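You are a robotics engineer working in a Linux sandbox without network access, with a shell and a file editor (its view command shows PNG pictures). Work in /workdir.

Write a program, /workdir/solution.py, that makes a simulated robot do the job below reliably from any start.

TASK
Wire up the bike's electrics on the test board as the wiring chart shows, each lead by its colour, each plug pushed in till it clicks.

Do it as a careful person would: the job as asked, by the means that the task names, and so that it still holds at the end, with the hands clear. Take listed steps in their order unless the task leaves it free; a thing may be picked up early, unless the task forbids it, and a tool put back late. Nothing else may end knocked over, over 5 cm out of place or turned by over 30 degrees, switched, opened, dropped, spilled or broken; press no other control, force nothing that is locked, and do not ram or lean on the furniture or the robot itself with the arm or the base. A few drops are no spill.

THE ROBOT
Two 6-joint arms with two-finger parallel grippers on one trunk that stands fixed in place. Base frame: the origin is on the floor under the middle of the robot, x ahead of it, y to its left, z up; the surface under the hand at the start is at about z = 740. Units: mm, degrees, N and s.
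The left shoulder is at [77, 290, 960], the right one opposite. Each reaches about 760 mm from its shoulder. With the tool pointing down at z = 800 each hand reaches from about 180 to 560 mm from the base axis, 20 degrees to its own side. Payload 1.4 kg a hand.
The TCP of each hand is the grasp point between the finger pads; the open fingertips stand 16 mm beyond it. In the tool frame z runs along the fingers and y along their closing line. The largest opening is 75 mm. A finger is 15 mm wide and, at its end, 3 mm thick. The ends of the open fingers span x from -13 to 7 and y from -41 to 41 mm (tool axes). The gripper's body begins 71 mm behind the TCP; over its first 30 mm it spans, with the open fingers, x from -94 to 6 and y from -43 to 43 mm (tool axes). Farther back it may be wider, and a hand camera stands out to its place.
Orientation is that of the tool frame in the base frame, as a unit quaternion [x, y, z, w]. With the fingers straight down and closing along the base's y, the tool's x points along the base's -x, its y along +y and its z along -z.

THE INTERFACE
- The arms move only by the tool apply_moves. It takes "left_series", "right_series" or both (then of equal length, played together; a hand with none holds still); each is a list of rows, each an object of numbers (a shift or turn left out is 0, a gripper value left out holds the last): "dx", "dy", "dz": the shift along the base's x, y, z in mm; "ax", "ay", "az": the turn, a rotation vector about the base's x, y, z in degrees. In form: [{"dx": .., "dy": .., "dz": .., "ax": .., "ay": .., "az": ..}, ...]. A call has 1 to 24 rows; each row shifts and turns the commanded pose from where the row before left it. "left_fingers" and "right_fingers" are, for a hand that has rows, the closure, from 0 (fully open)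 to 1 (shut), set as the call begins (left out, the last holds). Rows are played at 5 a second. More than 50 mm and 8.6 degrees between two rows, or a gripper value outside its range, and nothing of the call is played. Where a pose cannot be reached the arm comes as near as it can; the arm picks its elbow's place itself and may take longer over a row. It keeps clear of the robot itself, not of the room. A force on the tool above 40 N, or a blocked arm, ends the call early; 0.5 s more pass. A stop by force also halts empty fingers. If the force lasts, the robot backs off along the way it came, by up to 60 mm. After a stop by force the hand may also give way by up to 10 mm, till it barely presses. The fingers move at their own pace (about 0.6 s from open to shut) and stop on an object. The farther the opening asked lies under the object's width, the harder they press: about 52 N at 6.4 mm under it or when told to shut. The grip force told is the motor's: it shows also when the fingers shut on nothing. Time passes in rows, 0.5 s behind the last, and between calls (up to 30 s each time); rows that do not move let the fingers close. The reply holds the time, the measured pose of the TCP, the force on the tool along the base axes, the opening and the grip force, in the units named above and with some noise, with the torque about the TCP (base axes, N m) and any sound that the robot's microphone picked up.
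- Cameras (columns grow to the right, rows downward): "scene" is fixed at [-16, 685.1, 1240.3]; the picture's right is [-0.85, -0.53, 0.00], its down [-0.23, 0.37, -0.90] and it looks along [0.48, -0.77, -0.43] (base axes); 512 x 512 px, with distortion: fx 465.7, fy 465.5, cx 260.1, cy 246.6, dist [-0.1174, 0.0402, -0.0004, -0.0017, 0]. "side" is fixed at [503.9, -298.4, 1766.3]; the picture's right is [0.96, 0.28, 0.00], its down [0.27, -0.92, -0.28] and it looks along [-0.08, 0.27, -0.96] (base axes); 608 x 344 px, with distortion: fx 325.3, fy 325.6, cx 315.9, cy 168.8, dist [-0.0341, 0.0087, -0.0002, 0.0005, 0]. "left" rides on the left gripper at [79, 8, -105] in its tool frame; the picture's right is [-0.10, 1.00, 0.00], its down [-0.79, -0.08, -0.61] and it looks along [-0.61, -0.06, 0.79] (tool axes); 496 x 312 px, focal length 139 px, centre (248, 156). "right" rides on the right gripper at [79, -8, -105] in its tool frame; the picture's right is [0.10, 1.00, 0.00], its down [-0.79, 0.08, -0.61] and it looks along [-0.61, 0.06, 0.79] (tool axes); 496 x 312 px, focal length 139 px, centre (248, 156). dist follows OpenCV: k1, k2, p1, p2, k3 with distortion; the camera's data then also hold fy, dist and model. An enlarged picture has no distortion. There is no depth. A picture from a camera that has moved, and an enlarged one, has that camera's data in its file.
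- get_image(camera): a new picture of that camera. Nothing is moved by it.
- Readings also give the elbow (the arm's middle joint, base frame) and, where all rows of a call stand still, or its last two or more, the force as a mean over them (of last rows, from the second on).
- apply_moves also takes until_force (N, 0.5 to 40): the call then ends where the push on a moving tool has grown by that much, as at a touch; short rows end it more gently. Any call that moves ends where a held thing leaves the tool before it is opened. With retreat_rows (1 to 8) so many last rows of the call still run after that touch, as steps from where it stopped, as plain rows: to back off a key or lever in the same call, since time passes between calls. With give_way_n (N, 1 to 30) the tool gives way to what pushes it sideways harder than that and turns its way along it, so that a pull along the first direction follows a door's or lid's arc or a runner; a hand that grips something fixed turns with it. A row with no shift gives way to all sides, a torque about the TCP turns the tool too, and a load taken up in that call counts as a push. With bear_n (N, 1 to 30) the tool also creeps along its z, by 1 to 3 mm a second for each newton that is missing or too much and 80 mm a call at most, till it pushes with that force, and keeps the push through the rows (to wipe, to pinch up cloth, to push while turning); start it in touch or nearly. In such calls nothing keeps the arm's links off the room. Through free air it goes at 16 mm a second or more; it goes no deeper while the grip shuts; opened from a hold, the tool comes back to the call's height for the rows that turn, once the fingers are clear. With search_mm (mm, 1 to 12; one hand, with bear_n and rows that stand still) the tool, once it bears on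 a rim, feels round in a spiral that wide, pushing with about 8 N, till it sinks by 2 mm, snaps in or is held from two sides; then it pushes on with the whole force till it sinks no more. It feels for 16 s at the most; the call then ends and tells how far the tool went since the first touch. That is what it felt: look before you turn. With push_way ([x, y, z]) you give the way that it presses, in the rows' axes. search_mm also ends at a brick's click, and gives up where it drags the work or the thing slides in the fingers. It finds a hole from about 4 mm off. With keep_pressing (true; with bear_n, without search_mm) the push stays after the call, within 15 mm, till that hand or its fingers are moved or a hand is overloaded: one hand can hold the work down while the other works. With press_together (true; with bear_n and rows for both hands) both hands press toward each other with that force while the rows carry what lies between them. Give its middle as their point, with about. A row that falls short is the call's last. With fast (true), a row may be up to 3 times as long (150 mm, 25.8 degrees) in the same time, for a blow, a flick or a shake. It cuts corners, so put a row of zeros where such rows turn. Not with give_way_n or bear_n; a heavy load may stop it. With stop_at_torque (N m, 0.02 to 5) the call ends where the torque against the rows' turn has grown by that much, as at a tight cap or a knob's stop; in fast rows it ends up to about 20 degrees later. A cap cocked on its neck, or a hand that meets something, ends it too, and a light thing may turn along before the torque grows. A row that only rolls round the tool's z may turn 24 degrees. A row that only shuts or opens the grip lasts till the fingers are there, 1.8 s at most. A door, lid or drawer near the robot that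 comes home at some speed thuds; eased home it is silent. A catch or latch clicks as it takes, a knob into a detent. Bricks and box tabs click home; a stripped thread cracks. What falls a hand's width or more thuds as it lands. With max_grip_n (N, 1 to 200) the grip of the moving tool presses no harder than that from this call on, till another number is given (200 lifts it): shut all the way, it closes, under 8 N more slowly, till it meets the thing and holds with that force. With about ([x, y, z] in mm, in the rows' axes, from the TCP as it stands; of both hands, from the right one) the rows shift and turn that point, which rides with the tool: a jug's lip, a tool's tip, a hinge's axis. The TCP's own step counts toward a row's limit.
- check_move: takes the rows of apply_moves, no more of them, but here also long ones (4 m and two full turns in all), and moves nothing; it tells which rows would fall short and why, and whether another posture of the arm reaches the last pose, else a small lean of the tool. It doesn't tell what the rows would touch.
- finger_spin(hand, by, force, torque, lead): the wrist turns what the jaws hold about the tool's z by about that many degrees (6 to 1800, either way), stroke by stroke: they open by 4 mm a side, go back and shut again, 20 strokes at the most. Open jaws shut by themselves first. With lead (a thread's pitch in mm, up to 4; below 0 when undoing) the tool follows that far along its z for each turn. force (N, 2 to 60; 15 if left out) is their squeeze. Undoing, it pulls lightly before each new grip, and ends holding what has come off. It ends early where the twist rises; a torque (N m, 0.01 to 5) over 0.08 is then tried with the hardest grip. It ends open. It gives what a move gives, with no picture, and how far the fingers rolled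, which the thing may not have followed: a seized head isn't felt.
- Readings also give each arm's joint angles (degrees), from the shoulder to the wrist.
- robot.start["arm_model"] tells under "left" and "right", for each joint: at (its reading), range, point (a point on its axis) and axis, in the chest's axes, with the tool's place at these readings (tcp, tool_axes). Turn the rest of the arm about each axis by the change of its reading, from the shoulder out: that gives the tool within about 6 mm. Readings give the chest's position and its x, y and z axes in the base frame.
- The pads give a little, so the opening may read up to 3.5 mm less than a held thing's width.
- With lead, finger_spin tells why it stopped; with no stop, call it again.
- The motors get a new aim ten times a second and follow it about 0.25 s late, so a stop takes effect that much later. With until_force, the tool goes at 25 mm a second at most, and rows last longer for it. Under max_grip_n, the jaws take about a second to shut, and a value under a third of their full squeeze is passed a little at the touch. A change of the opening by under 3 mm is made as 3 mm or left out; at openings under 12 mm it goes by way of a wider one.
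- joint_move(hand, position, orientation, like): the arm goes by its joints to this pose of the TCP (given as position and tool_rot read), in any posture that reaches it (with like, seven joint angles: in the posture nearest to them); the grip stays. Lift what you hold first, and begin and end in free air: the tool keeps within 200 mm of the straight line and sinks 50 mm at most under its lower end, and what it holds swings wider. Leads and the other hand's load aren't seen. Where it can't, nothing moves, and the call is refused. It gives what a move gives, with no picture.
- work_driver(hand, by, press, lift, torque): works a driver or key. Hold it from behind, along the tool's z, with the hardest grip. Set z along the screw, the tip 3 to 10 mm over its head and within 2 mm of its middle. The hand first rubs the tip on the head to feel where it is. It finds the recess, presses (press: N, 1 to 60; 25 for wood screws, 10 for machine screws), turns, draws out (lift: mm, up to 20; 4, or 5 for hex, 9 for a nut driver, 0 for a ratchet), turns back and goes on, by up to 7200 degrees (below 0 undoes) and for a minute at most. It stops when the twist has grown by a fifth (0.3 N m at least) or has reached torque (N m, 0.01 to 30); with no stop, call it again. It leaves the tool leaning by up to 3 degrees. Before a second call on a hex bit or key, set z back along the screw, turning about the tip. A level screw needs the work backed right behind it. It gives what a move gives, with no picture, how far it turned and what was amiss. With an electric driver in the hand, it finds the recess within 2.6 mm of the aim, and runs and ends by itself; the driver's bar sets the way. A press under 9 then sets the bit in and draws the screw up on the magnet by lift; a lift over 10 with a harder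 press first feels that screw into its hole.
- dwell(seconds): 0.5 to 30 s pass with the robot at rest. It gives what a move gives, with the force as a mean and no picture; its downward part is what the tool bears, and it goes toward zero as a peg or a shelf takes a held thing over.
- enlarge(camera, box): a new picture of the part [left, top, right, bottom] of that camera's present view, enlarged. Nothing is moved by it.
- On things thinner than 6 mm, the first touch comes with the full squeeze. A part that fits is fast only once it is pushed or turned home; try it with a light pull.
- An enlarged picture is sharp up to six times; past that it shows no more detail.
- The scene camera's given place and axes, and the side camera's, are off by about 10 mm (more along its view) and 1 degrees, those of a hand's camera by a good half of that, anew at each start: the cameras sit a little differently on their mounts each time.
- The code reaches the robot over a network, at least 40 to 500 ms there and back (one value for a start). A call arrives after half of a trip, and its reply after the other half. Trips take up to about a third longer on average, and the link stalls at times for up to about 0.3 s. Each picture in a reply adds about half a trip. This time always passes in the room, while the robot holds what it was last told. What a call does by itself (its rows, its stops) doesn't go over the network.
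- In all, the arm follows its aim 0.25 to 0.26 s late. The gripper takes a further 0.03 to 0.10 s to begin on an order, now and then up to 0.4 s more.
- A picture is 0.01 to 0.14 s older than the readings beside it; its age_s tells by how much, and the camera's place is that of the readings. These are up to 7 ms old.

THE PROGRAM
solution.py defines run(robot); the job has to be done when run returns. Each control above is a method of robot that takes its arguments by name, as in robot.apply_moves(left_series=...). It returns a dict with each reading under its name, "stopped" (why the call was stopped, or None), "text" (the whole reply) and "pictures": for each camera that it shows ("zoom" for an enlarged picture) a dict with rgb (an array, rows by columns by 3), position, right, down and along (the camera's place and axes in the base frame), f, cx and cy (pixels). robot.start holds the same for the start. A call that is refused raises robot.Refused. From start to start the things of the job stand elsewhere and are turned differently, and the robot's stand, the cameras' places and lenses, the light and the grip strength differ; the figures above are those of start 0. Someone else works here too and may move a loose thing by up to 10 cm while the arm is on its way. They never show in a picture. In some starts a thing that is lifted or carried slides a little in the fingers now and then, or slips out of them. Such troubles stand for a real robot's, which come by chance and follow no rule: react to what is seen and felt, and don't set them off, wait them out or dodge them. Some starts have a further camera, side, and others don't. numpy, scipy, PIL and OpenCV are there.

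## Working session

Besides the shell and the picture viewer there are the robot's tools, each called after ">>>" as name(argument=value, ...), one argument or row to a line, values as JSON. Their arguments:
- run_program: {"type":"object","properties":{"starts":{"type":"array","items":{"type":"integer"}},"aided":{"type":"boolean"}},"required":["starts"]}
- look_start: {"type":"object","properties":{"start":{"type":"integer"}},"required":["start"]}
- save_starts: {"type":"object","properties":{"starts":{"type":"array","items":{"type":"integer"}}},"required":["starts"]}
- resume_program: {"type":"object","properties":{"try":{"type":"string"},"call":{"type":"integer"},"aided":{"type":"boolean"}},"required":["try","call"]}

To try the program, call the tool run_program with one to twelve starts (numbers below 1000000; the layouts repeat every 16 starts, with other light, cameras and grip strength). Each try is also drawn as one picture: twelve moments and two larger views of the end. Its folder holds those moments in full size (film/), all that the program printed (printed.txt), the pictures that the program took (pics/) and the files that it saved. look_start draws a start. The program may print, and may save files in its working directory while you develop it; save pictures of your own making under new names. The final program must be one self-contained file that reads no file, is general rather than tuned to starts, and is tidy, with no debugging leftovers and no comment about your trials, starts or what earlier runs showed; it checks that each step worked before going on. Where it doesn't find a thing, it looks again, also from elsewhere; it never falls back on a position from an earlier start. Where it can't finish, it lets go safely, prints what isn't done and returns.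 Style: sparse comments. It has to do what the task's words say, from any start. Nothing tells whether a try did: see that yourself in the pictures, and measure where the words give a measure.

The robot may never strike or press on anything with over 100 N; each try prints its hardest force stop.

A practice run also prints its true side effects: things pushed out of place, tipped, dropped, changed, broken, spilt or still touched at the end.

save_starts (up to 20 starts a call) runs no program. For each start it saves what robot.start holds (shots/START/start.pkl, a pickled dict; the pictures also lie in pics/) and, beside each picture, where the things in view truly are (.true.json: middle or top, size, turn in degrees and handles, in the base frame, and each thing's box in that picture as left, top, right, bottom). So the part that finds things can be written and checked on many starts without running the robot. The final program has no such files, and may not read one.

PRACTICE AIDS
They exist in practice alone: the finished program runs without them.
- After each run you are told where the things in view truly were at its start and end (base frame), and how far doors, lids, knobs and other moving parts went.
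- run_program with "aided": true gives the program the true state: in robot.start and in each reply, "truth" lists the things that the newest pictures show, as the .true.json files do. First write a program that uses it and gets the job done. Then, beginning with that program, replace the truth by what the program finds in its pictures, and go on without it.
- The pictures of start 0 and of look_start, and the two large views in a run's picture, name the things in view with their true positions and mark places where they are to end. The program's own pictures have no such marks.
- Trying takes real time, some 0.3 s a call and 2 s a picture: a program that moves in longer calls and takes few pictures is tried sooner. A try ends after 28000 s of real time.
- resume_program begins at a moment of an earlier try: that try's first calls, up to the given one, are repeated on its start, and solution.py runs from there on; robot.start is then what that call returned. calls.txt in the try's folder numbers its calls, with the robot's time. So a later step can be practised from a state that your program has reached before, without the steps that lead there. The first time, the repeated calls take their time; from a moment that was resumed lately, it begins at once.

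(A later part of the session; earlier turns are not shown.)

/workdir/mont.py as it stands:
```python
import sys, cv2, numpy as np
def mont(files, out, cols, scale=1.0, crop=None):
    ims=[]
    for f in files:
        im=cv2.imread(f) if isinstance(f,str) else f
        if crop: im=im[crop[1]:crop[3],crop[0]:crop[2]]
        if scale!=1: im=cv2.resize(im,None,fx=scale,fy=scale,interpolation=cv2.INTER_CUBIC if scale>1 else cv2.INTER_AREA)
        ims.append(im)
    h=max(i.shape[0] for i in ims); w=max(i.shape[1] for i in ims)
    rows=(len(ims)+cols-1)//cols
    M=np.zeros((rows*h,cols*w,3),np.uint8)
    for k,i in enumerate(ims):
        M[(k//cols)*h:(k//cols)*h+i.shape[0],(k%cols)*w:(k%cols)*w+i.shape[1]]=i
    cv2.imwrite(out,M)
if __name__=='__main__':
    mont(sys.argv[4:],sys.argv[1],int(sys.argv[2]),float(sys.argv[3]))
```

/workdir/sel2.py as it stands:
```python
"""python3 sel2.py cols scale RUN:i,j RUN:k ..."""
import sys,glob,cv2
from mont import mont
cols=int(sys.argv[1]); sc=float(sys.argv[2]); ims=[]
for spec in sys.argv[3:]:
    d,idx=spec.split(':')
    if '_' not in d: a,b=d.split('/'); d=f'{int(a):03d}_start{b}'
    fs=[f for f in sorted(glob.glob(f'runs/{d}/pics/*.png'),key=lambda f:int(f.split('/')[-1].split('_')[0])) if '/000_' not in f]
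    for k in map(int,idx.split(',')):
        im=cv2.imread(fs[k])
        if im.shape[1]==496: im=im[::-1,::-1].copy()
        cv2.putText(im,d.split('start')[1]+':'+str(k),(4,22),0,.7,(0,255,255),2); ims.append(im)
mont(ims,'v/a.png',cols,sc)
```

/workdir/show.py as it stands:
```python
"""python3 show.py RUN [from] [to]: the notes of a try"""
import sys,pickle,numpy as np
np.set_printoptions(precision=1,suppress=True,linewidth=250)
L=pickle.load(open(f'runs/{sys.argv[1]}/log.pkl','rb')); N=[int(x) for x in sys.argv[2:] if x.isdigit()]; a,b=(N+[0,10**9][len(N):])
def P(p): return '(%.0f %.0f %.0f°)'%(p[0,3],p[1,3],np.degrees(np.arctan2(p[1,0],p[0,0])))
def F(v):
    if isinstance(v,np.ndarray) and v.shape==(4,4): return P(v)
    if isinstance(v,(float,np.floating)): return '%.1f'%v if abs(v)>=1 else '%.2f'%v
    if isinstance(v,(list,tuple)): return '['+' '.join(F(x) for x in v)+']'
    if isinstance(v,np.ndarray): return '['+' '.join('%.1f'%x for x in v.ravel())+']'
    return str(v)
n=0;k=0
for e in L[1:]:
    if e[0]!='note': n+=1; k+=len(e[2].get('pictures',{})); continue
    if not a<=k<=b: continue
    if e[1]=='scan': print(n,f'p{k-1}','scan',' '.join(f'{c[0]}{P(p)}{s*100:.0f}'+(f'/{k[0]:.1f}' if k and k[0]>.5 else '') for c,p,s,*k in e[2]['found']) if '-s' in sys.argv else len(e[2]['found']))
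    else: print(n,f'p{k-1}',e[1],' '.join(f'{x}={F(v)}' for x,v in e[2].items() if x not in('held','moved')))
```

View /workdir/v/a.png

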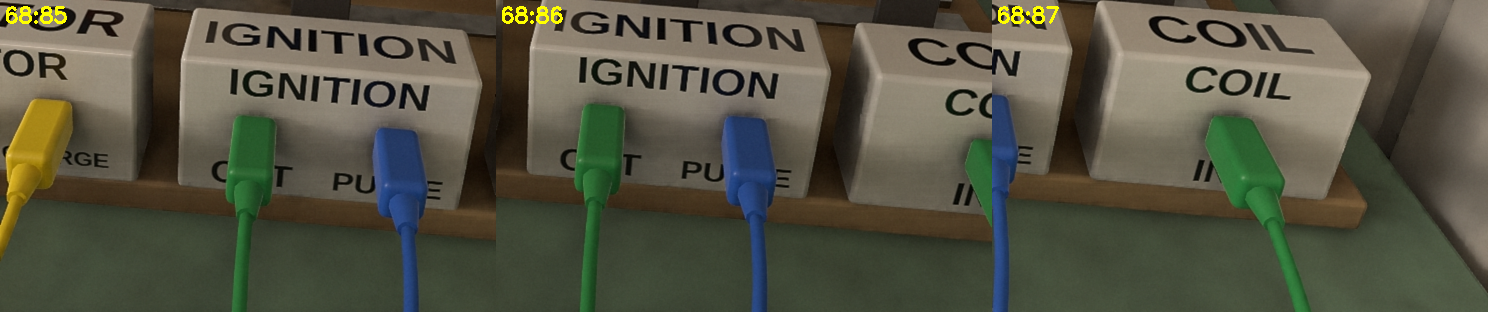

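```bash
cd /workdir && python3 show.py 046_start64 -s | awk '$1>=425 && $1<=560' | cut -c1-210 | head -90
```

```text
426 p86 touch colour=orange toe=0.43 pitch=0.78 rise=0.08 share=1.0 off=[-1.0 0.0 -0.4] plug=(386 -57 -23°)
427 p86 shut opening=11.9
432 p87 sight socket=6 holes=[4 6] shift=[0.1 -0.6 -0.0]
438 p87 probe now=[7.1 -2.2 1.7]
439 p87 push now=[10.2 -0.3 0.6] clicked=True stopped=None
439 p87 try socket=6 aim=[0 0] clicked=True
444 p88 scan w(430 71 -11°)99 w(441 121 -13°)52/0.8
446 p89 scan w(440 118 -17°)74/1.7
447 p89 spot cost=77.6 spot=(388 201 -0°)
447 p89 plan colour=white hand=right socket=4 spot=(388 201 -0°) side=1
447 p89 take colour=white hand=right plug=(430 71 -11°) socket=4
449 p90 close colour=white plug=(429 71 -11°) share=0.97 crowding=0.00
454 p91 touch colour=white toe=0.93 pitch=0.79 rise=0.01 share=1.0 off=[-1.6 -0.4 -0.9] plug=(428 71 -11°)
455 p91 shut opening=12.2
457 p91 trouble colour=white text=the right arm did not follow
457 p91 spot cost=73.4 spot=(387 45 -0°)
457 p91 put colour=white spot=(387 45 -0°)
462 p92 scan w(346 72 30°)48/1.1
464 p93 scan w(349 69 34°)66/1.3
464 p93 spot cost=100.1 spot=(388 197 -0°)
464 p93 plan colour=white hand=left socket=0 spot=(388 197 -0°) side=-1
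464 p93 take colour=white hand=left plug=(349 69 34°) socket=0
466 p94 close colour=white plug=(374 100 23°) share=0.80 crowding=1.6
468 p95 close colour=white plug=(373 100 25°) share=0.93 crowding=1.4
473 p96 touch colour=white toe=0.79 pitch=0.68 rise=-0.59 share=0.79 off=[-4.0 -0.0 -0.6] plug=(370 98 26°)
477 p97 touch colour=white toe=2.4 pitch=-8.3 rise=-0.25 share=0.54 off=[-1.0 2.6 -2.5] plug=(372 96 25°)
477 p97 trouble colour=white text=another cord lies between the fingers and the white plug
481 p98 scan w(372 98 24°)90 w(349 74 21°)69/0.8
483 p99 scan w(348 69 34°)64/0.9
483 p99 spot cost=92.7 spot=(376 201 -0°)
483 p99 plan colour=white hand=left socket=0 spot=(376 201 -0°) side=-1
483 p99 take colour=white hand=left plug=(372 98 24°) socket=0
485 p100 close colour=white plug=(372 97 27°) share=0.91 crowding=1.3
489 p101 touch colour=white toe=1.1 pitch=0.80 rise=-3.8 share=0.50 off=[7.0 0.8 -1.5] plug=(381 97 26°)
494 p102 touch colour=white toe=1.1 pitch=0.81 rise=-6.1 share=0.59 off=[11.7 3.5 -1.0] plug=(390 102 26°)
494 p102 trouble colour=white text=the fingers did not get down beside the white plug
498 p103 scan w(373 97 25°)91/0.6 w(348 73 30°)81
500 p104 scan w(348 67 38°)65/0.8
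500 p104 spot cost=97.0 spot=(376 201 -0°)
500 p104 plan colour=white hand=left socket=0 spot=(376 201 -0°) side=-1
500 p104 take colour=white hand=left plug=(373 97 25°) socket=0
502 p105 close colour=white plug=(373 95 26°) share=0.90 crowding=1.4
506 p106 touch colour=white toe=0.94 pitch=0.78 rise=-0.19 share=0.78 off=[-4.9 1.3 -0.9] plug=(371 94 26°)
510 p107 touch colour=white toe=2.8 pitch=-12.6 rise=-1.9 share=0.65 off=[4.9 1.5 -2.8] plug=(378 94 24°)
515 p108 touch colour=white toe=1.0 pitch=-4.7 rise=0.15 share=0.65 off=[-3.1 2.6 -1.4] plug=(374 92 22°)
515 p108 trouble colour=white text=another cord lies between the fingers and the white plug
519 p109 scan w(381 96 23°)69/1.1 w(331 66 -147°)50/0.7
521 p110 scan w(374 91 22°)84 w(351 66 36°)61/1.2
521 p110 spot cost=137.4 spot=(375 33 -0°)
521 p110 tug colour=white hand=left cord=(323 31 -116°) length=391.0 tilt=20.0 spot=(375 33 -0°)
523 p111 cord colour=white cord=(323 31 -116°) best=0.00 shift=-14.0
523 p111 trouble colour=white text=no white cord there
525 p112 scan w(375 94 23°)92/1.2 w(349 71 30°)79
526 p112 spot cost=102.1 spot=(388 213 -0°)
526 p112 plan colour=white hand=right socket=4 spot=(388 213 -0°) side=1
526 p112 take colour=white hand=right plug=(349 71 30°) socket=4
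528 p113 close colour=white plug=(375 94 22°) share=0.78 crowding=1.6
530 p114 close colour=white plug=(374 93 22°) share=0.88 crowding=1.4
535 p115 touch colour=white toe=4.0 pitch=0.82 rise=-1.3 share=0.69 off=[-12.1 -3.7 -4.0] plug=(365 88 25°)
540 p116 touch colour=white toe=6.9 pitch=0.79 rise=-4.8 share=0.75 off=[-4.6 -3.6 -6.8] plug=(369 89 25°)
540 p116 trouble colour=white text=the fingers did not get down beside the white plug
545 p117 scan w(374 93 25°)93/1.2 w(348 68 21°)61
545 p117 spot cost=90.4 spot=(386 -67 -0°)
545 p117 tug colour=white hand=left cord=(286 16 -139°) length=355.0 tilt=20.0 spot=(386 -67 -0°)
547 p118 cord colour=white cord=(286 16 -139°) best=0.00 shift=-14.0
547 p118 trouble colour=white text=no white cord there
549 p119 scan w(350 69 21°)61/0.9 w(382 97 24°)61/1.2
549 p119 spot cost=76.9 spot=(386 -67 -0°)
549 p119 tug colour=white hand=left cord=(275 4 -139°) length=337.0 tilt=20.0 spot=(386 -67 -0°)
551 p120 cord colour=white cord=(275 4 -139°) best=0.00 shift=-14.0
551 p120 trouble colour=white text=no white cord there
553 p121 scan w(374 94 26°)85/1.0 w(348 66 8°)78/0.9
553 p121 spot cost=134.6 spot=(386 -67 -0°)
553 p121 tug colour=white hand=left cord=(319 61 34°) length=373.0 tilt=20.0 spot=(386 -67 -0°)
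555 p122 cord colour=white cord=(319 61 34°) best=1.00 shift=-0.50
559 p122 shut opening=2.2
```

```bash
cd /workdir && cat src/40_arm.py src/50_survey.py
```

```text
class Arm:
    """One arm, moved in terms of where its tool truly is."""
    STIFFNESS = np.array([80, 80, 80, 15, 10, 10.])
    # Room that the elbow and the wrist joints need beside the wall.
    ROOM = np.array([88, 66, 66, 66.])

    def __init__(self, rig, hand):
        self.rig, self.hand, self.side = rig, hand, SIDE[hand]
        self.geometry = Geometry(rig.reading, hand)
        self.chain = self.geometry.chain
        self.aim = self.read

    @property
    def read(self):
        return read_pose(self.rig.reading, self.hand)

    @property
    def q(self):
        return np.radians(self.rig.reading[self.hand + '_joint angles'])[Chain.JOINTS]

    @property
    def tool(self):
        return self.geometry.true_tool(self.read, self.q)

    @property
    def opening(self):
        return self.rig.reading[self.hand + '_grip_width']

    def reaches(self, *targets):
        for target in targets:
            true, miss = self.chain.solve(self.geometry.flange(target))
            q = true - self.geometry.joint_errors(true, self.geometry.errors)
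            slack = min((q - self.chain.range[:, 0]).min(), (self.chain.range[:, 1] - q).min())
            if miss > 1 or slack < .1 or (self.chain.joints(true)[0][2:, 1] - self.ROOM).min() < self.rig.wall:
                return False
            # The hand camera has to stay in front of the robot's stand.
            x, y, z = apply(self.chain.forward(q), self.geometry.mount[:3, 3])
            if x < (203 if abs(y) < 470 and z < 1010 else 165):
                return False
        return True

    def within_reach(self, target):
        """The pose itself, or one nearer to the place in front of the shoulder."""
        inward = ([365, self.chain.point[0, 1], target[2, 3]] - target[:3, 3]) / 16
        return next((near for near in (shifted(target, k * inward) for k in range(17)) if self.reaches(near)), target)

    def aloft(self, load, place):
        """The pose that hangs a load from a place: the higher that is, the more level the fingers."""
        rise = np.clip((place[2] - BENCH - 50) / 410, 0, 1)
        hand = tool([0, 0, 0], heading(place - self.chain.point[0]) * min(3 * rise, 1), load.tilt + (88 - load.tilt) * rise)
        return shifted(hand, place - hand[:3, :3] @ load.hook)

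    def look(self, box):
        picture = self.rig.robot.enlarge(camera=self.hand, box=[int(b) for b in box])['pictures']['zoom']
        return View(picture, self.geometry, self.rig.reading)

    def look_at(self, points, margin):
        """An enlarged picture that holds the points with a margin in millimetres."""
        local = apply(inverse(self.tool @ self.geometry.seat()), np.reshape(points, (-1, 3)))
        depth = np.maximum(local[:, 2:], 20)
        pixels = local[:, :2] / depth * FOCAL + [WIDTH / 2, HEIGHT / 2]
        low, high = (pixels - margin * FOCAL / depth).min(0), (pixels + margin * FOCAL / depth).max(0)
        size = np.array([WIDTH, HEIGHT]) * np.clip(((high - low) / [WIDTH, HEIGHT]).max(), .17, 1)
        corner = np.clip((low + high - size) / 2, 0, [WIDTH, HEIGHT] - size)
        return self.look(np.r_[corner, corner + size].round())

    def move(self, *targets, **options):
        self.rig.play({self: [self.geometry.reading_at(t) for t in targets]}, **options)

    def travel(self, target, **options):
        """Goes there over plugs and cords."""
        ends = [self.tool, target] if distance(self.tool, target) > 30 else []
        self.move(*[shifted(end, UP * (BENCH + 80 - end[2, 3])) for end in ends if end[2, 3] < BENCH + 80], target, **options)
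        # A stop leaves the robot with an aim that it doesn't tell; in free air that shows.
        gap = difference(self.aim, self.read)
        if np.linalg.norm(gap[:3]) > 8 or np.linalg.norm(gap[3:]) > 1.8:
            note('resync', gap=gap)
            self.aim = self.read
            self.move(target, **options)

    def sweep(self, targets):
        """Passes through the poses, gathering and losing speed over one swing of a hanging lead."""
        path = [self.aim] + [self.geometry.reading_at(t) for t in targets]
        gaps = np.array([difference(b, a) for a, b in zip(path, path[1:])])
        ends = np.r_[0, np.cumsum(np.maximum(np.linalg.norm(gaps[:, :3], axis=1) / 46, np.linalg.norm(gaps[:, 3:], axis=1) / 8) + 1e-6)]
        count = int(max(min(1.5 * ends[-1] + 7, 24), ends[-1] + 7.5, 13))
        speed = np.minimum(np.minimum(np.arange(count), np.arange(count)[::-1]) + .5, 6.3)
        places = np.interp(np.cumsum(speed) / speed.sum() * ends[-1], ends, np.arange(len(ends)))
        legs = np.minimum(places.astype(int), len(gaps) - 1)
        self.rig.play({self: [displaced(path[k], gaps[k] * (t - k)) for k, t in zip(legs, places)]}, pace=49, still=0)

    def glide(self, target, **options):
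        """A short step from free air that keeps what has been learnt about sag and friction."""
        self.rig.play({self: [displaced(self.aim, difference(self.geometry.reading_at(target), self.read))]}, **options)

    def settle(self, target, within=1., tries=2):
        for _ in range(tries):
            gap = difference(target, self.tool)
            if np.linalg.norm(gap[:3]) < within and np.linalg.norm(gap[3:]) < 1.5 * within:
                break
            self.glide(target)

    def alight(self, target):
        """Comes down softly on the bench, which may stop the arm."""
        with contextlib.suppress(Trouble):
            self.glide(target, pace=4, still=2)

    def grip(self, opening):
        for _ in range(2):
            if not self.rig.send({self: [np.zeros(6)] * 4}, **{self.hand + '_fingers': 1 - opening / 75}):
                break

    def push(self, start, point, direction, loads, dip=0.):
        """Presses a point of the tool along a direction and a little downward, in spite of the soft wrist. Tells if it clicked.

        A load is a force, a step ahead, and a pitch and a yaw about the point.
        """
        pivot, left, path = apply(start, point), np.cross(UP, direction), []
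        for force, ahead, pitch, yaw in loads:
            axes = rot(np.radians(pitch * left + yaw * UP))
            base = pose(pivot + axes @ (start[:3, 3] - pivot) + ahead * direction, axes @ start[:3, :3])
            q, _ = self.chain.solve(base, self.q)
            points, axes, now = self.chain.joints(q)
            torque = np.cross(axes, apply(now, point) - points) @ (direction - dip * UP) * force / 1000
            path.append(self.chain.forward(q + torque / self.STIFFNESS) @ inverse(now) @ base)
        self.rig.send({self: rows_through([self.aim] + path, 49) + [np.zeros(6)] * (1 + (len(path) < 20))})
        return 'snap' in self.rig.heard and 'pop' not in self.rig.heard


def rows_through(path, pace):
    rows = []
    for start, end in zip(path, path[1:]):
        gap = difference(end, start)
        count = int(max(np.linalg.norm(gap[:3]) / pace, np.linalg.norm(gap[3:]) / 8.3)) + 1
        rows += [gap / count] * count
    return rows


class Rig:
    """The robot's two arms and its latest reading."""

    def __init__(self, robot):
        self.robot, self.reading = robot, robot.start
        self.arms = [Arm(self, hand) for hand in HANDS]
        self.wall, self.heard, self.popped = -np.inf, '', False

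    def send(self, steps, **options):
        """Plays rows. Returns why they were cut short, if they were."""
        self.heard = ''
        for first in range(0, max(len(rows) for rows in steps.values()), 24):
            part = {arm: rows[first:first + 24] for arm, rows in steps.items()}
            series = {arm.hand + '_series': [dict(zip(('dx', 'dy', 'dz', 'ax', 'ay', 'az'), map(float, row))) for row in rows]
                      for arm, rows in part.items()}
            try:
                self.reading = self.robot.apply_moves(**series, **options)
            except self.robot.Refused as refusal:
                raise Trouble(str(refusal))
            self.heard += str(self.reading.get('heard'))
            self.popped |= 'pop' in self.heard
            hitch = self.reading['stopped'] or next((key for key in self.reading if 'out of reach' in key), None)
            for arm, rows in part.items():
                for row in rows:
                    arm.aim = displaced(arm.aim, row)
                if hitch:
                    arm.aim = arm.read
            if hitch:
                return hitch
        return None

    def play(self, paths, pace=40., still=1, opening=None):
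        """Leads the arms through the poses, given as readings."""
        steps = {arm: rows_through([arm.aim] + path, pace) for arm, path in paths.items()}
        total = max(len(rows) for rows in steps.values()) + still
        fingers = {} if opening is None else {arm.hand + '_fingers': 1 - opening / 75 for arm in paths}
        hitch = self.send({arm: rows + [np.zeros(6)] * (total - len(rows)) for arm, rows in steps.items()}, **fingers)
        for arm in paths:
            if np.linalg.norm(difference(arm.aim, arm.read)[:3]) > 40:
                arm.aim, hitch = arm.read, f'the {arm.hand} arm did not follow'
        if hitch:
            raise Trouble(hitch)

    def mirrored(self, x, y, z, tilt):
        self.play({arm: [arm.geometry.reading_at(tool([x, arm.side * y, z], 0, tilt))] for arm in self.arms}, opening=75)


FINGER_BOX = [149, 70, 347, 194]


class Station:
    """The robot at the board: what it knows of both, and the turn-taking of its arms."""

    def __init__(self, robot):
        self.rig = Rig(robot)
        self.arms = self.rig.arms
        self.world = World([arm.geometry for arm in self.arms])
        self.parked = set()

    def park(self, arm):
        if arm not in self.parked:
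            end = self.world.sockets()[0 if arm.side > 0 else -1]
            arm.travel(tool([300, arm.side * np.clip(arm.side * end[1] - 20, 340, 400), 1000], 0, 10))
            self.parked.add(arm)

    def use(self, arm):
        for other in self.arms:
            if other is not arm:
                self.park(other)
        self.parked.discard(arm)

    def find_board(self):
        rows = {}
        for x, y, z, tilt in ((380, 170, 940, 45), (360, 130, 920, 40), (350, 200, 980, 45), (400, 150, 900, 50), (330, 140, 960, 35)):
            self.rig.mirrored(x, y, z, tilt)
            for arm in self.arms:
                if arm not in rows:
                    views = [arm.look([u, 30, u + 198, 154]) for u in (20, 149, 278)]
                    if match_row(views):
                        rows[arm] = views
            if len(rows) == 2:
                break
        else:
            raise Trouble('the row of sockets was not found')
        self.world.views += [view for views in rows.values() for view in views]
        self.world.fit()
        for arm, views in rows.items():
            beside = np.concatenate([self.world.sockets() + side * way(self.world.facing + 90) for side in (-9, 9)])
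            arm.geometry.white = np.median(np.concatenate(
                [sample(view.rgb, view.project(beside))[inside(view.project(beside), 5)] for view in views]), 0)

    def calibrate(self, arm, views):
        """Sights the sockets from several postures; the brightest of these pictures together show the fingertips."""
        self.use(arm)
        for x, y, z, yaw, tilt in ((350, 60, 900, 25, 25), (380, -20, 830, 0, 40), (370, 150, 815, -25, 35), (370, 300, 830, 20, 40)):
            arm.move(tool([x, arm.side * y, z], arm.side * yaw, tilt))
            views.append(arm.look(FINGER_BOX))
            self.world.sight(views[-1])
            self.world.fit()
        for y in (100, 200, 0, None):
            fingers = copy.copy(views[-1])
            fingers.rgb, fingers.holes = np.max([view.rgb for view in views], 0), {}
            fingers.tips = find_tips(fingers)
            if fingers.tips is not None:
                break
            if y is None:
                raise Trouble(f'the {arm.hand} fingertips were not found')
            arm.move(tool([370, arm.side * y, 980], 0, 60))
            views.append(arm.look(FINGER_BOX))
        self.world.views.append(fingers)
        self.world.fit(30, 6)

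    def survey(self):
        """Finds the board, calibrates the arms and returns the chart."""
        self.rig.mirrored(370, 170, 1000, 78)
        fingers = [arm.look(FINGER_BOX) for arm in self.arms]
        charts = [arm.look([124 - 24 * arm.side, 20, 372 - 24 * arm.side, 176]) for arm in self.arms]
        self.find_board()
        for arm, view in zip(self.arms, fingers):
            self.calibrate(arm, [view])
        self.rig.wall = self.world.sockets()[-1, 1] - WALL_GAP
        for view in charts:
            view.update()
        readings = {read_chart(view, self.world) for view in charts} - {None}
        for (x, y, z, tilt), arm in itertools.product(((390, 130, 1030, 80), (360, 200, 1060, 84), (400, 90, 980, 76)), self.arms):
            if len(readings) == 1:
                break
            self.use(arm)
            centre = self.world.frame() @ pose([200, 0, 320], np.eye(3))
            place = np.array([x, arm.side * y, z])
            arm.travel(tool(place, np.clip(heading(centre[:3, 3] - place), -15, 15), tilt))
            readings = {read_chart(arm.look_at(centre[:3, 3], 200), self.world)} - {None}
        if len(readings) != 1:
            raise Trouble('the chart could not be read')
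        return readings.pop()
```

```bash
cd /workdir && python3 show.py 046_start64 -s | awk '$1>=559 && $1<=700' | cut -c1-170 | head -50; python3 - <<'E'
import pickle,numpy as np
L=pickle.load(open('runs/046_start64/log.pkl','rb'))
k=0
for e in L[1:]:
    if e[0]=='note': continue
    k+=1
    if 454<=k<=461:
        r=e[2]
        print(k,e[0],{x:r.get(x) for x in ('right_position','right_force','right_grip_width','stopped','heard')}, [x for x in r if 'reach' in x])
        if k==457: print(r['text'][:1500])
E
python3 sel2.py 3 1.0 46/64:88,89,90,92,93,95
```

```text
559 p122 shut opening=2.2
561 p122 hoisted opening=2.2 hook=[341.6 60.8 1190.3] hand=left
562 p122 hanging opening=2.2 hook=[430.3 -65.1 1191.1] hand=left
563 p122 landed opening=2.2 spot=(386 -67 -0°) hand=left
568 p123 scan w(376 28 -22°)88 w(325 81 117°)62/0.8
568 p123 spot cost=106.5 spot=(386 -55 -0°)
568 p123 tug colour=white hand=left cord=(360 35 -31°) length=379.0 tilt=20.0 spot=(386 -55 -0°)
569 p123 resync gap=[-3.8 -0.2 -7.9 0.8 0.4 -0.1]
571 p124 cord colour=white cord=(360 35 -31°) best=0.79 shift=-12.0
576 p124 shut opening=1.1
578 p124 hoisted opening=1.1 hook=[358.4 36.5 1186.0] hand=left
579 p124 hanging opening=1.1 hook=[426.7 -51.8 1188.7] hand=left
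580 p124 landed opening=1.1 spot=(386 -55 -0°) hand=left
585 p125 scan w(378 56 -8°)96 w(390 3 84°)78
587 p126 scan w(390 -6 86°)62/1.8 w(385 51 -8°)60
587 p126 spot cost=101.7 spot=(376 201 -0°)
587 p126 plan colour=white hand=left socket=0 spot=(376 201 -0°) side=-1
587 p126 take colour=white hand=left plug=(378 56 -8°) socket=0
589 p127 close colour=white plug=(379 52 -7°) share=0.95 crowding=0.00
594 p128 touch colour=white toe=0.59 pitch=0.79 rise=0.60 share=1.0 off=[-1.2 1.5 -0.6] plug=(379 53 -6°)
595 p128 shut opening=12.2
597 p128 hoisted opening=11.9 hook=[388.4 16.8 1209.8] hand=left
598 p128 hanging opening=11.9 hook=[417.1 173.8 1212.0] hand=left
599 p128 landed opening=11.9 spot=(376 201 -0°) hand=left
603 p129 sight socket=0 holes=[0] shift=[0.8 -1.0 0.1]
611 p129 probe now=[6.8 -0.4 0.4]
612 p129 push now=[11.0 0.5 -0.6] clicked=True stopped=None
612 p129 try socket=0 aim=[0 0] clicked=True
615 p129 resync gap=[2.0 -5.2 5.8 -0.0 -0.0 0.5]
617 p130 scan w(353 220 35°)99
617 p130 take colour=white hand=left plug=(353 220 35°) socket=4
619 p131 close colour=white plug=(352 219 35°) share=0.95 crowding=0.00
623 p132 touch colour=white toe=0.32 pitch=0.66 rise=1.9 share=0.91 off=[-2.2 1.1 -0.8] plug=(351 219 35°)
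624 p132 shut opening=15.8
624 p132 trouble colour=white text=the fingers did not close on the plug alone
628 p133 scan w(354 221 33°)98
628 p133 take colour=white hand=left plug=(354 221 33°) socket=4
630 p134 close colour=white plug=(353 219 34°) share=1.0 crowding=0.00
634 p135 touch colour=white toe=0.23 pitch=0.61 rise=2.3 share=0.94 off=[-1.9 0.8 -0.6] plug=(352 219 34°)
635 p135 shut opening=11.9
640 p136 sight socket=4 holes=[] shift=[0.0 -0.0 0.0]
647 p136 probe now=[6.6 1.9 2.9]
648 p136 push now=[9.7 0.5 2.5] clicked=True stopped=None
648 p136 try socket=4 aim=[0 0] clicked=True
652 p137 depth socket=0 share=0.43 off=[1.2 0.1 0.0 -3.8 -0.4 -1.2]
653 p138 depth socket=1 share=0.96 off=[1.0 0.1 -0.0 4.7 0.0 0.6]
654 p139 depth socket=2 share=1.0 off=[1.3 -0.4 -0.0 -0.3 0.1 -0.0]
655 p140 depth socket=3 share=1.0 off=[-0.2 -0.7 0.0 -0.3 0.2 0.8]
657 p141 depth socket=3 share=1.0 off=[0.4 0.1 0.0 -2.9 -0.0 -0.7]
658 p142 depth socket=4 share=0.60 off=[1.3 -0.0 0.0 -1.2 -0.2 -0.4]
454 enlarge {'right_position': None, 'right_force': None, 'right_grip_width': None, 'stopped': None, 'heard': None} []
455 apply_moves {'right_position': [420.9, 90.1, 764.7], 'right_force': [-1.9, -0.8, 0.4], 'right_grip_width': 12.2, 'stopped': None, 'heard': None} []
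456 apply_moves {'right_position': [410.1, 89.1, 787.6], 'right_force': [0.3, -0.8, -1.1], 'right_grip_width': 12.2, 'stopped': None, 'heard': None} []
457 apply_moves {'right_position': [416.3, 120.0, 1199.4], 'right_force': [5.2, 4.6, -1.4], 'right_grip_width': 12.2, 'stopped': None, 'heard': None} []
t: 684.2
left_position: [305.9, 343.5, 1000.9]
left_tool_rot: [-0.008, 0.994, -0.003, 0.106]
left_force: [-0.1, -0.5, -0.5]
left_wrist_torque: [0.04, -0.02, 0.03]
left_grip_width: 74.9
left_gripper_force: 0.0
left_joint angles: [-10.1, -6.3, 0.0, 104.9, 69.4, 87.6, -8.9]
left_elbow: [51.1, 298.1, 1221.9]
right_position: [416.3, 120.0, 1199.4]
right_tool_rot: [-0.295, 0.69, 0.295, 0.591]
right_force: [5.2, 4.6, -1.4]
right_wrist_torque: [-0.01, 0.05, 0.04]
right_grip_width: 12.2
right_gripper_force: 52.3
right_joint angles: [49.3, 11.3, 0.0, 80.0, 5.9, 89.5, 3.3]
right_elbow: [107.0, -245.9, 1219.0]
right joints allow a turn about the tool's z of: [110.0, -120.0]
chest position: [0.1, 0.0, 959.9]
chest axes: [[1.0, 0.0, -0.0001], [0.0, 1.0, 0.0], [0.0001, 0.0, 1.0]]
458 apply_moves {'right_position': [350.9, 60.6, 858.6], 'right_force': [-2.3, -4.1, 1.5], 'right_grip_width': 12.2, 'stopped': None, 'heard': None} []
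459 apply_moves {'right_position': [349.8, 61.4, 858.3], 'right_force': [-0.3, -1.2, 0.9], 'right_grip_width': 25.2, 'stopped': None, 'heard': 'thud'} []
460 apply_moves {'right_position': [308.1, -401.4, 1000.5], 'right_force': [-1.3, 2.0, -1.5], 'right_grip_width': 25.2, 'stopped': None, 'heard': None} []
461 apply_moves {'right_position': [308.2, -401.5, 1000.5], 'right_force': [-2.1, 1.4, -1.2], 'right_grip_width': 25.2, 'stopped': None, 'heard': None} []
```

View /workdir/v/a.png

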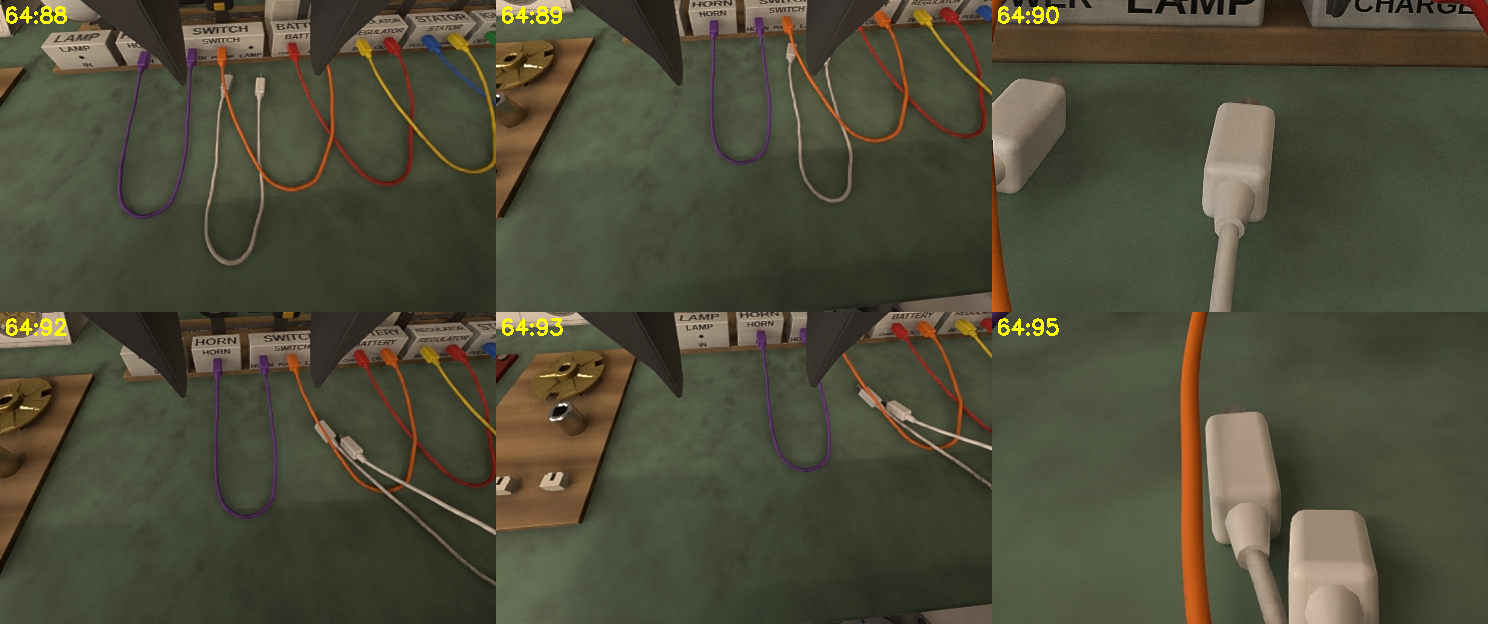

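```bash
cd /workdir && python3 - <<'E'
import pickle,numpy as np
L=pickle.load(open('runs/046_start64/log.pkl','rb'))
k=0
for e in L[1:]:
    if e[0]=='note': continue
    k+=1
    if 444<=k<=460 and e[0]=='apply_moves':
        r=e[2]; a=e[1]
        for h in ('left','right'):
            if h+'_series' in a:
                S=np.array([[row.get(x,0) for x in ('dx','dy','dz','ax','ay','az')] for row in a[h+'_series']])
                print(k,h,len(S),S.sum(0).round(1),r[h+'_position'],r[h+'_joint angles'],r['stopped'],[x for x in r if 'reach' in x or 'short' in x], r['t'])
                if k in(457,458): print([x for x in r.keys()][16:])
E
grep -n "def true_tool" -A45 src/10_base.py | head -120
```

```text
445 left 4 [-3.640e+01  1.052e+02 -2.100e+01  4.000e-01 -3.000e-01  1.000e-01] [297.9, 201.8, 911.9] [19.6, 1.6, 0.0, 117.9, 53.8, 90.9, 20.6] None [] 664.5
447 left 6 [ 7.200e+00  1.409e+02  8.990e+01  1.100e+00 -5.400e+00 -1.000e-01] [305.7, 343.4, 1000.4] [-10.1, -6.2, 0.0, 105.0, 69.4, 87.6, -8.9] None [] 666.7
448 right 17 [ 109.9  493.7 -195.3    3.2  -22.7  -11.9] [419.5, 90.1, 810.7] [52.8, 50.8, 0.0, 73.3, 34.6, 120.3, 62.1] None [] 670.7
450 right 3 [ -0.7  -0.3 -27.2  -0.    0.    0. ] [420.3, 91.8, 785.8] [52.8, 53.3, 0.0, 74.8, 30.2, 120.3, 62.2] None [] 672.0
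451 right 2 [-0.5 -0.7 -3.8 -0.  -0.1 -0.2] [419.7, 90.8, 779.4] [52.9, 53.9, 0.0, 75.1, 29.8, 120.6, 62.6] None [] 673.0
452 right 2 [ 0.1  0.3  2.6  0.3 -0.1  0.3] [420.2, 91.3, 779.2] [52.9, 53.9, 0.0, 75.3, 29.3, 120.7, 62.6] None [] 673.9
453 right 7 [ -0.3  -0.  -19.8   0.1   0.    0.2] [420.7, 91.4, 764.9] [52.9, 55.3, 0.0, 76.5, 26.2, 120.6, 62.2] None [] 675.9
455 right 4 [0. 0. 0. 0. 0. 0.] [420.9, 90.1, 764.7] [52.8, 55.3, 0.0, 76.4, 26.5, 120.7, 62.2] None [] 677.6
456 right 3 [-8.5  1.2 33.6 -0.5 -0.  -0.3] [410.1, 89.1, 787.6] [53.6, 52.0, 0.0, 76.5, 31.1, 120.7, 63.0] None [] 678.8
457 right 24 [  3.5  26.2 462.4  29.7 -44.3  59.4] [416.3, 120.0, 1199.4] [49.3, 11.3, 0.0, 80.0, 5.9, 89.5, 3.3] None [] 684.2
['right_gripper_force', 'right_joint angles', 'right_elbow', "right joints allow a turn about the tool's z of", 'chest position', 'chest axes', 'pictures', 'cpu']
458 right 18 [ -65.9  -57.8 -400.9  -16.4   44.3  -45.1] [350.9, 60.6, 858.6] [59.9, 27.8, 0.0, 105.9, 15.1, 126.7, 53.9] None [] 688.3
['right_gripper_force', 'right_joint angles', 'right_elbow', "right joints allow a turn about the tool's z of", 'chest position', 'chest axes', 'pictures', 'cpu']
459 right 4 [0. 0. 0. 0. 0. 0.] [349.8, 61.4, 858.3] [60.1, 27.9, 0.0, 105.9, 15.1, 126.8, 54.3] None [] 689.7
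460 right 14 [ -40.2 -462.8  145.9   -5.5   32.2    0.9] [308.1, -401.4, 1000.5] [-21.7, -4.6, 0.0, 103.5, 67.0, 86.0, -18.4] None [] 693.1
175:    def true_tool(self, read, q, errors=None):
176-        e = self.errors if errors is None else errors
177-        moved = self.chain.forward(q + self.joint_errors(q, e)) @ inverse(self.chain.forward(q))
178-        return pose(e[self.BASE], np.eye(3)) @ moved @ read @ nudge(e[self.TOOL])
179-
180-    def flange(self, target):
181-        return pose(-self.errors[self.BASE], np.eye(3)) @ target @ inverse(nudge(self.errors[self.TOOL]))
182-
183-    def reading_at(self, target):
184-        flange = self.flange(target)
185-        true, _ = self.chain.solve(flange)
186-        q = true - self.joint_errors(true - self.joint_errors(true, self.errors), self.errors)
187-        return self.chain.forward(q) @ inverse(self.chain.forward(true)) @ flange
188-
189-    def seat(self, errors=None):
190-        e = (self.errors if errors is None else errors)[self.SEAT]
191-        return pose(self.mount[:3, 3] + e[:3], rot(np.radians(e[3:])) @ self.mount[:3, :3])
192-
193-
194-class View:
195-    """A hand camera's picture with the arm's state."""
196-
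197-    def __init__(self, picture, geometry, reading):
198-        hand = geometry.hand
199-        self.geometry, self.rgb = geometry, np.asarray(picture['rgb'])
200-        self.f, self.centre = picture['f'], np.array([picture['cx'], picture['cy']])
201-        self.q = np.radians(reading[hand + '_joint angles'])[Chain.JOINTS]
202-        self.opening = reading[hand + '_grip_width']
203-        self.read = camera_pose(picture) @ inverse(geometry.mount)
204-        self.holes, self.tips, self.shades = {}, None, None
205-        self.update()
206-
207-    def update(self):
208-        self.tool = self.geometry.true_tool(self.read, self.q)
209-        self.camera = self.tool @ self.geometry.seat()
210-
211-    def project(self, points):
212-        local = (np.asarray(points) - self.camera[:3, 3]) @ self.camera[:3, :3]
213-        return local[..., :2] / np.maximum(local[..., 2:], 1.) * self.f + self.centre
214-
215-    def scale(self, point):
216-        return self.f / max((point - self.camera[:3, 3]) @ self.camera[:3, 2], 1.)
217-
218-    def flat(self, pixels):
219-        return (np.asarray(pixels, float) - self.centre) / self.f
220-
```

```bash
cd /workdir && cat > t88.py <<'E'
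"""gap between commanded shift and achieved shift of long sweeps"""
import pickle,numpy as np,glob,sys
out=[]
for d in sorted(glob.glob(f'runs/{sys.argv[1]}_start*')):
    L=pickle.load(open(d+'/log.pkl','rb')); k=0; last={}
    for e in L[1:]:
        if e[0]=='note': continue
        k+=1
        if e[0]!='apply_moves': continue
        r=e[2]; a=e[1]
        for h in ('left','right'):
            if h+'_series' in a and h in last:
                S=np.array([[row.get(x,0) for x in ('dx','dy','dz')] for row in a[h+'_series']]).sum(0)
                g=np.array(r[h+'_position'])-last[h]-S
                if S[2]>300: out.append((np.linalg.norm(g),d[-2:],k,h,len(a[h+'_series']),g.round(0),r[h+'_position'],r[h+'_joint angles'],r[h+'_force']))
            last[h]=np.array(r[h+'_position'])
out.sort(key=lambda o:-o[0])
print(len(out),np.percentile([o[0] for o in out],[10,50,90,99]).round(1))
for o in out[:6]: print(*o)
E
python3 t88.py 046; python3 t88.py 037; python3 t88.py 036; python3 - <<'E'
import pickle
s=pickle.load(open('/workdir/shots/0/start.pkl','rb'))
for j in s['arm_model']['right']['joints'] if 'joints' in s['arm_model']['right'] else s['arm_model']['right']: print(j)
E
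```

```text
100 [1.9 3.1 4.9 8.2]
50.874468463970466 64 457 right 24 [  3.   5. -51.] [416.3, 120.0, 1199.4] [49.3, 11.3, 0.0, 80.0, 5.9, 89.5, 3.3] [5.2, 4.6, -1.4]
7.732610986453729 64 57 left 21 [ 1. -6. -5.] [364.6, -253.6, 1238.0] [60.4, 32.8, 0.0, 46.4, 11.8, 87.0, 0.2] [-1.9, 0.5, -2.0]
7.4271082069229815 65 164 right 24 [-0.  3.  7.] [459.3, 201.7, 1231.4] [51.5, 37.7, 0.0, 37.8, 17.6, 90.5, 2.1] [-2.9, -4.8, -3.6]
7.018868108339743 60 275 right 23 [ 3. -1. -6.] [436.5, -15.8, 1238.2] [36.9, -6.7, 0.0, 95.3, 2.9, 89.9, 0.5] [0.0, -0.8, -1.9]
6.041150036398576 69 375 left 23 [-2.  2. -5.] [476.1, 337.4, 1237.6] [-4.4, -18.4, 0.0, 105.3, 3.7, 90.9, -3.6] [-1.7, 1.2, -2.8]
5.793400284613978 69 79 left 24 [-2. -3. -5.] [383.6, 70.2, 1235.8] [36.2, -22.9, 0.0, 108.5, 4.8, 91.1, -3.5] [-0.6, -0.6, -1.8]
109 [1.7 3.2 5.  7.5]
59.71112688369055 48 499 right 24 [ -1.   5. -60.] [414.5, 73.1, 1198.4] [45.8, 3.7, 0.0, 87.7, 7.1, 88.8, 3.2] [-2.1, -0.8, -7.4]
7.50937329518886 46 159 left 24 [ 1.  5. -6.] [408.1, 16.5, 1238.7] [37.8, -11.9, 0.0, 100.4, 1.8, 86.1, -0.7] [-4.2, 2.3, -6.4]
6.845762930881964 46 429 left 23 [-2. -2. -6.] [464.9, 261.4, 1239.3] [3.7, -20.2, 0.0, 105.3, 6.2, 85.5, -0.7] [-0.2, -0.9, -1.5]
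6.154698142271077 45 378 right 21 [ 3.  2. -5.] [407.6, -132.2, 1199.4] [26.6, -25.9, 0.0, 115.4, 4.4, 90.8, -4.6] [-2.3, -0.2, -5.9]
5.467906576311075 45 329 right 21 [-1.  0. -5.] [475.4, -53.6, 1226.1] [31.3, -4.1, 0.0, 93.8, 3.7, 90.5, -4.8] [-1.8, -3.5, -3.0]
5.45697628335482 44 225 right 22 [-2. -3. -4.] [464.6, 14.3, 1242.7] [37.7, 1.9, 0.0, 86.8, 1.8, 89.6, 0.5] [-0.9, -0.2, -1.4]
105 [2.  3.6 5.  6.4]
58.41386461182062 32 451 right 24 [ -1.   3. -58.] [413.3, 74.8, 1197.0] [46.3, 3.3, 0.0, 89.1, 5.4, 89.9, 4.0] [-5.1, -6.0, -12.3]
6.42189609815241 33 387 left 24 [-5. -1. -4.] [459.2, 92.5, 1222.5] [27.4, -10.8, 0.0, 99.2, 6.2, 89.8, 0.1] [-0.8, 0.2, -2.6]
6.305637457576285 33 122 right 24 [-1.  6. -3.] [401.1, -207.6, 1223.2] [15.4, -31.2, 0.0, 112.5, 12.3, 91.0, 2.4] [-0.2, 0.6, -1.7]
6.124448864290198 33 368 right 22 [-3. -1. -5.] [384.9, -230.0, 1224.2] [12.2, -35.2, 0.0, 113.6, 15.5, 90.7, 2.2] [-0.3, -1.5, -2.1]
5.550144130154582 29 481 right 24 [-1. -3. -4.] [421.4, -448.6, 1227.2] [-21.0, -23.1, 0.0, 107.3, 9.7, 92.0, -4.2] [-2.1, 1.6, -4.3]
5.535820119857328 37 95 left 24 [-1. -2. -5.] [379.8, 55.9, 1237.5] [38.3, -21.7, 0.0, 107.7, 4.3, 91.1, -4.1] [-1.6, 1.8, -3.9]
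at
range
point
axis
slides
tcp
tool_axes
```

```bash
cd /workdir && cp solution.py solution_logger.py && cat > solution.py <<'E'
def run(robot):
    r = robot.get_image(camera='scene')
    try:
        robot.get_image(camera='side')
    except Exception as e:
        print('no side', e)
    robot.get_image(camera='left')
    robot.get_image(camera='right')
    robot.enlarge(camera='scene', box=[130, 160, 330, 360])
    r = robot.dwell(seconds=2)
    print(r['text'])
E
sed -n 455,460p runs/046_start64/calls.txt | cut -c1-200
```

```text
455 677.6 s apply_moves
456 678.8 s apply_moves
457 684.2 s apply_moves
458 688.3 s apply_moves
459 689.7 s apply_moves
460 693.1 s apply_moves
```

>>> resume_program(
  try="046_start64",
  call=457,
)

```text
start 64: the program ran to its end; ended at 687 s after 6 calls; force stops 0; side effects: loom white lead b is still touched; picture: runs/047_start64/film.png
truly, at the start (base frame, mm): white lead middle [337.0, 112.0, 742.0]; white plug middle [452.0, 122.0, 746.0], turned -103.0 degrees; white plug middle [441.0, 75.0, 746.0], turned -103.0 degrees; purple lead middle [289.0, -199.0, 742.0]; purple plug middle [393.0, -244.0, 746.0], turned -128.0 degrees; purple plug middle [363.0, -283.0, 746.0], turned -120.0 degrees; orange lead middle [279.0, 268.0, 743.0]; orange plug middle [389.0, 295.0, 746.0], turned -87.0 degrees; orange plug middle [384.0, 278.0, 746.0], turned -71.0 degrees; red lead middle [257.0, -178.0, 744.0]; red plug middle [359.0, -145.0, 746.0], turned -92.0 degrees; red plug middle [374.0, -199.0, 747.0], turned -90.0 degrees; yellow lead middle [266.0, 199.0, 742.0]; yellow plug middle [378.0, 189.0, 746.0], turned -104.0 degrees; yellow plug middle [364.0, 143.0, 746.0], turned -109.0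 degrees; blue lead middle [333.0, -325.0, 742.0]
truly, at the end (base frame, mm): white lead middle [440.0, 122.0, 982.0]; white plug middle [451.0, 116.0, 776.0], turned 113.0 degrees; white plug middle [439.0, 133.0, 1182.0], turned -39.0 degrees; purple lead middle [371.0, 206.0, 758.0]; purple plug middle [479.0, 238.0, 778.0], turned -90.0 degrees; purple plug middle [479.0, 170.0, 778.0], turned -90.0 degrees; orange lead middle [376.0, 52.0, 764.0]; orange plug middle [479.0, 127.0, 782.0], turned -90.0 degrees; orange plug middle [479.0, -20.0, 778.0], turned -90.0 degrees; red lead middle [375.0, -52.0, 758.0]; red plug middle [479.0, 23.0, 778.0], turned -89.0 degrees; red plug middle [479.0, -128.0, 778.0], turned -90.0 degrees; yellow lead middle [375.0, -158.0, 758.0]; yellow plug middle [479.0, -85.0, 778.0], turned -91.0 degrees; yellow plug middle [479.0, -234.0, 778.0], turned -90.0 degrees; blue lead middle [376.0, -276.0, 757.0]
t: 687.2
left_position: [305.8, 343.6, 1000.9]
left_tool_rot: [-0.008, 0.994, -0.004, 0.106]
left_force: [-0.1, -0.4, -0.3]
left_mean force: [0.3, -0.28, -0.79]
left_wrist_torque: [0.0, -0.02, 0.02]
left_grip_width: 74.9
left_gripper_force: 0.1
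left_joint angles: [-10.1, -6.3, 0.0, 104.8, 69.4, 87.6, -8.9]
left_elbow: [51.1, 297.9, 1222.2]
right_position: [416.9, 119.8, 1199.1]
right_tool_rot: [-0.296, 0.69, 0.296, 0.591]
right_force: [-0.7, 0.6, -5.4]
right_mean force: [-0.21, -0.5, -5.16]
right_wrist_torque: [0.05, 0.03, -0.02]
right_grip_width: 12.2
right_gripper_force: 52.2
right_joint angles: [49.2, 11.3, 0.0, 80.0, 5.9, 89.4, 3.3]
right_elbow: [107.0, -246.1, 1219.0]
chest position: [0.1, 0.0, 959.9]
chest axes: [[1.0, 0.0, -0.0001], [0.0, 1.0, 0.0], [0.0001, 0.0, 1.0]]
```

```bash
cd /workdir && ls runs/047_start64/pics | tail -14; python3 - <<'E'
import cv2,glob
from mont import mont
fs=sorted(glob.glob('runs/047_start64/pics/*.png'),key=lambda f:int(f.split('/')[-1].split('_')[0]))
fs=[f for f in fs if '/000_' not in f][-5:]
print(fs)
ims=[cv2.resize(cv2.imread(f),None,fx=1,fy=1) for f in fs]
H=512;W=608
import numpy as np
out=[]
for im in ims:
    c=np.zeros((H,W,3),np.uint8); c[:min(H,im.shape[0]),:min(W,im.shape[1])]=im[:H,:W]; out.append(c)
mont(out,'v/a.png',3,.9)
E
```

```text
509_scene.json
509_scene.png
510_side.json
510_side.png
511_left.json
511_left.png
512_right.json
512_right.png
513_zoom.json
513_zoom.png
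['runs/047_start64/pics/509_scene.png', 'runs/047_start64/pics/510_side.png', 'runs/047_start64/pics/511_left.png', 'runs/047_start64/pics/512_right.png', 'runs/047_start64/pics/513_zoom.png']
```

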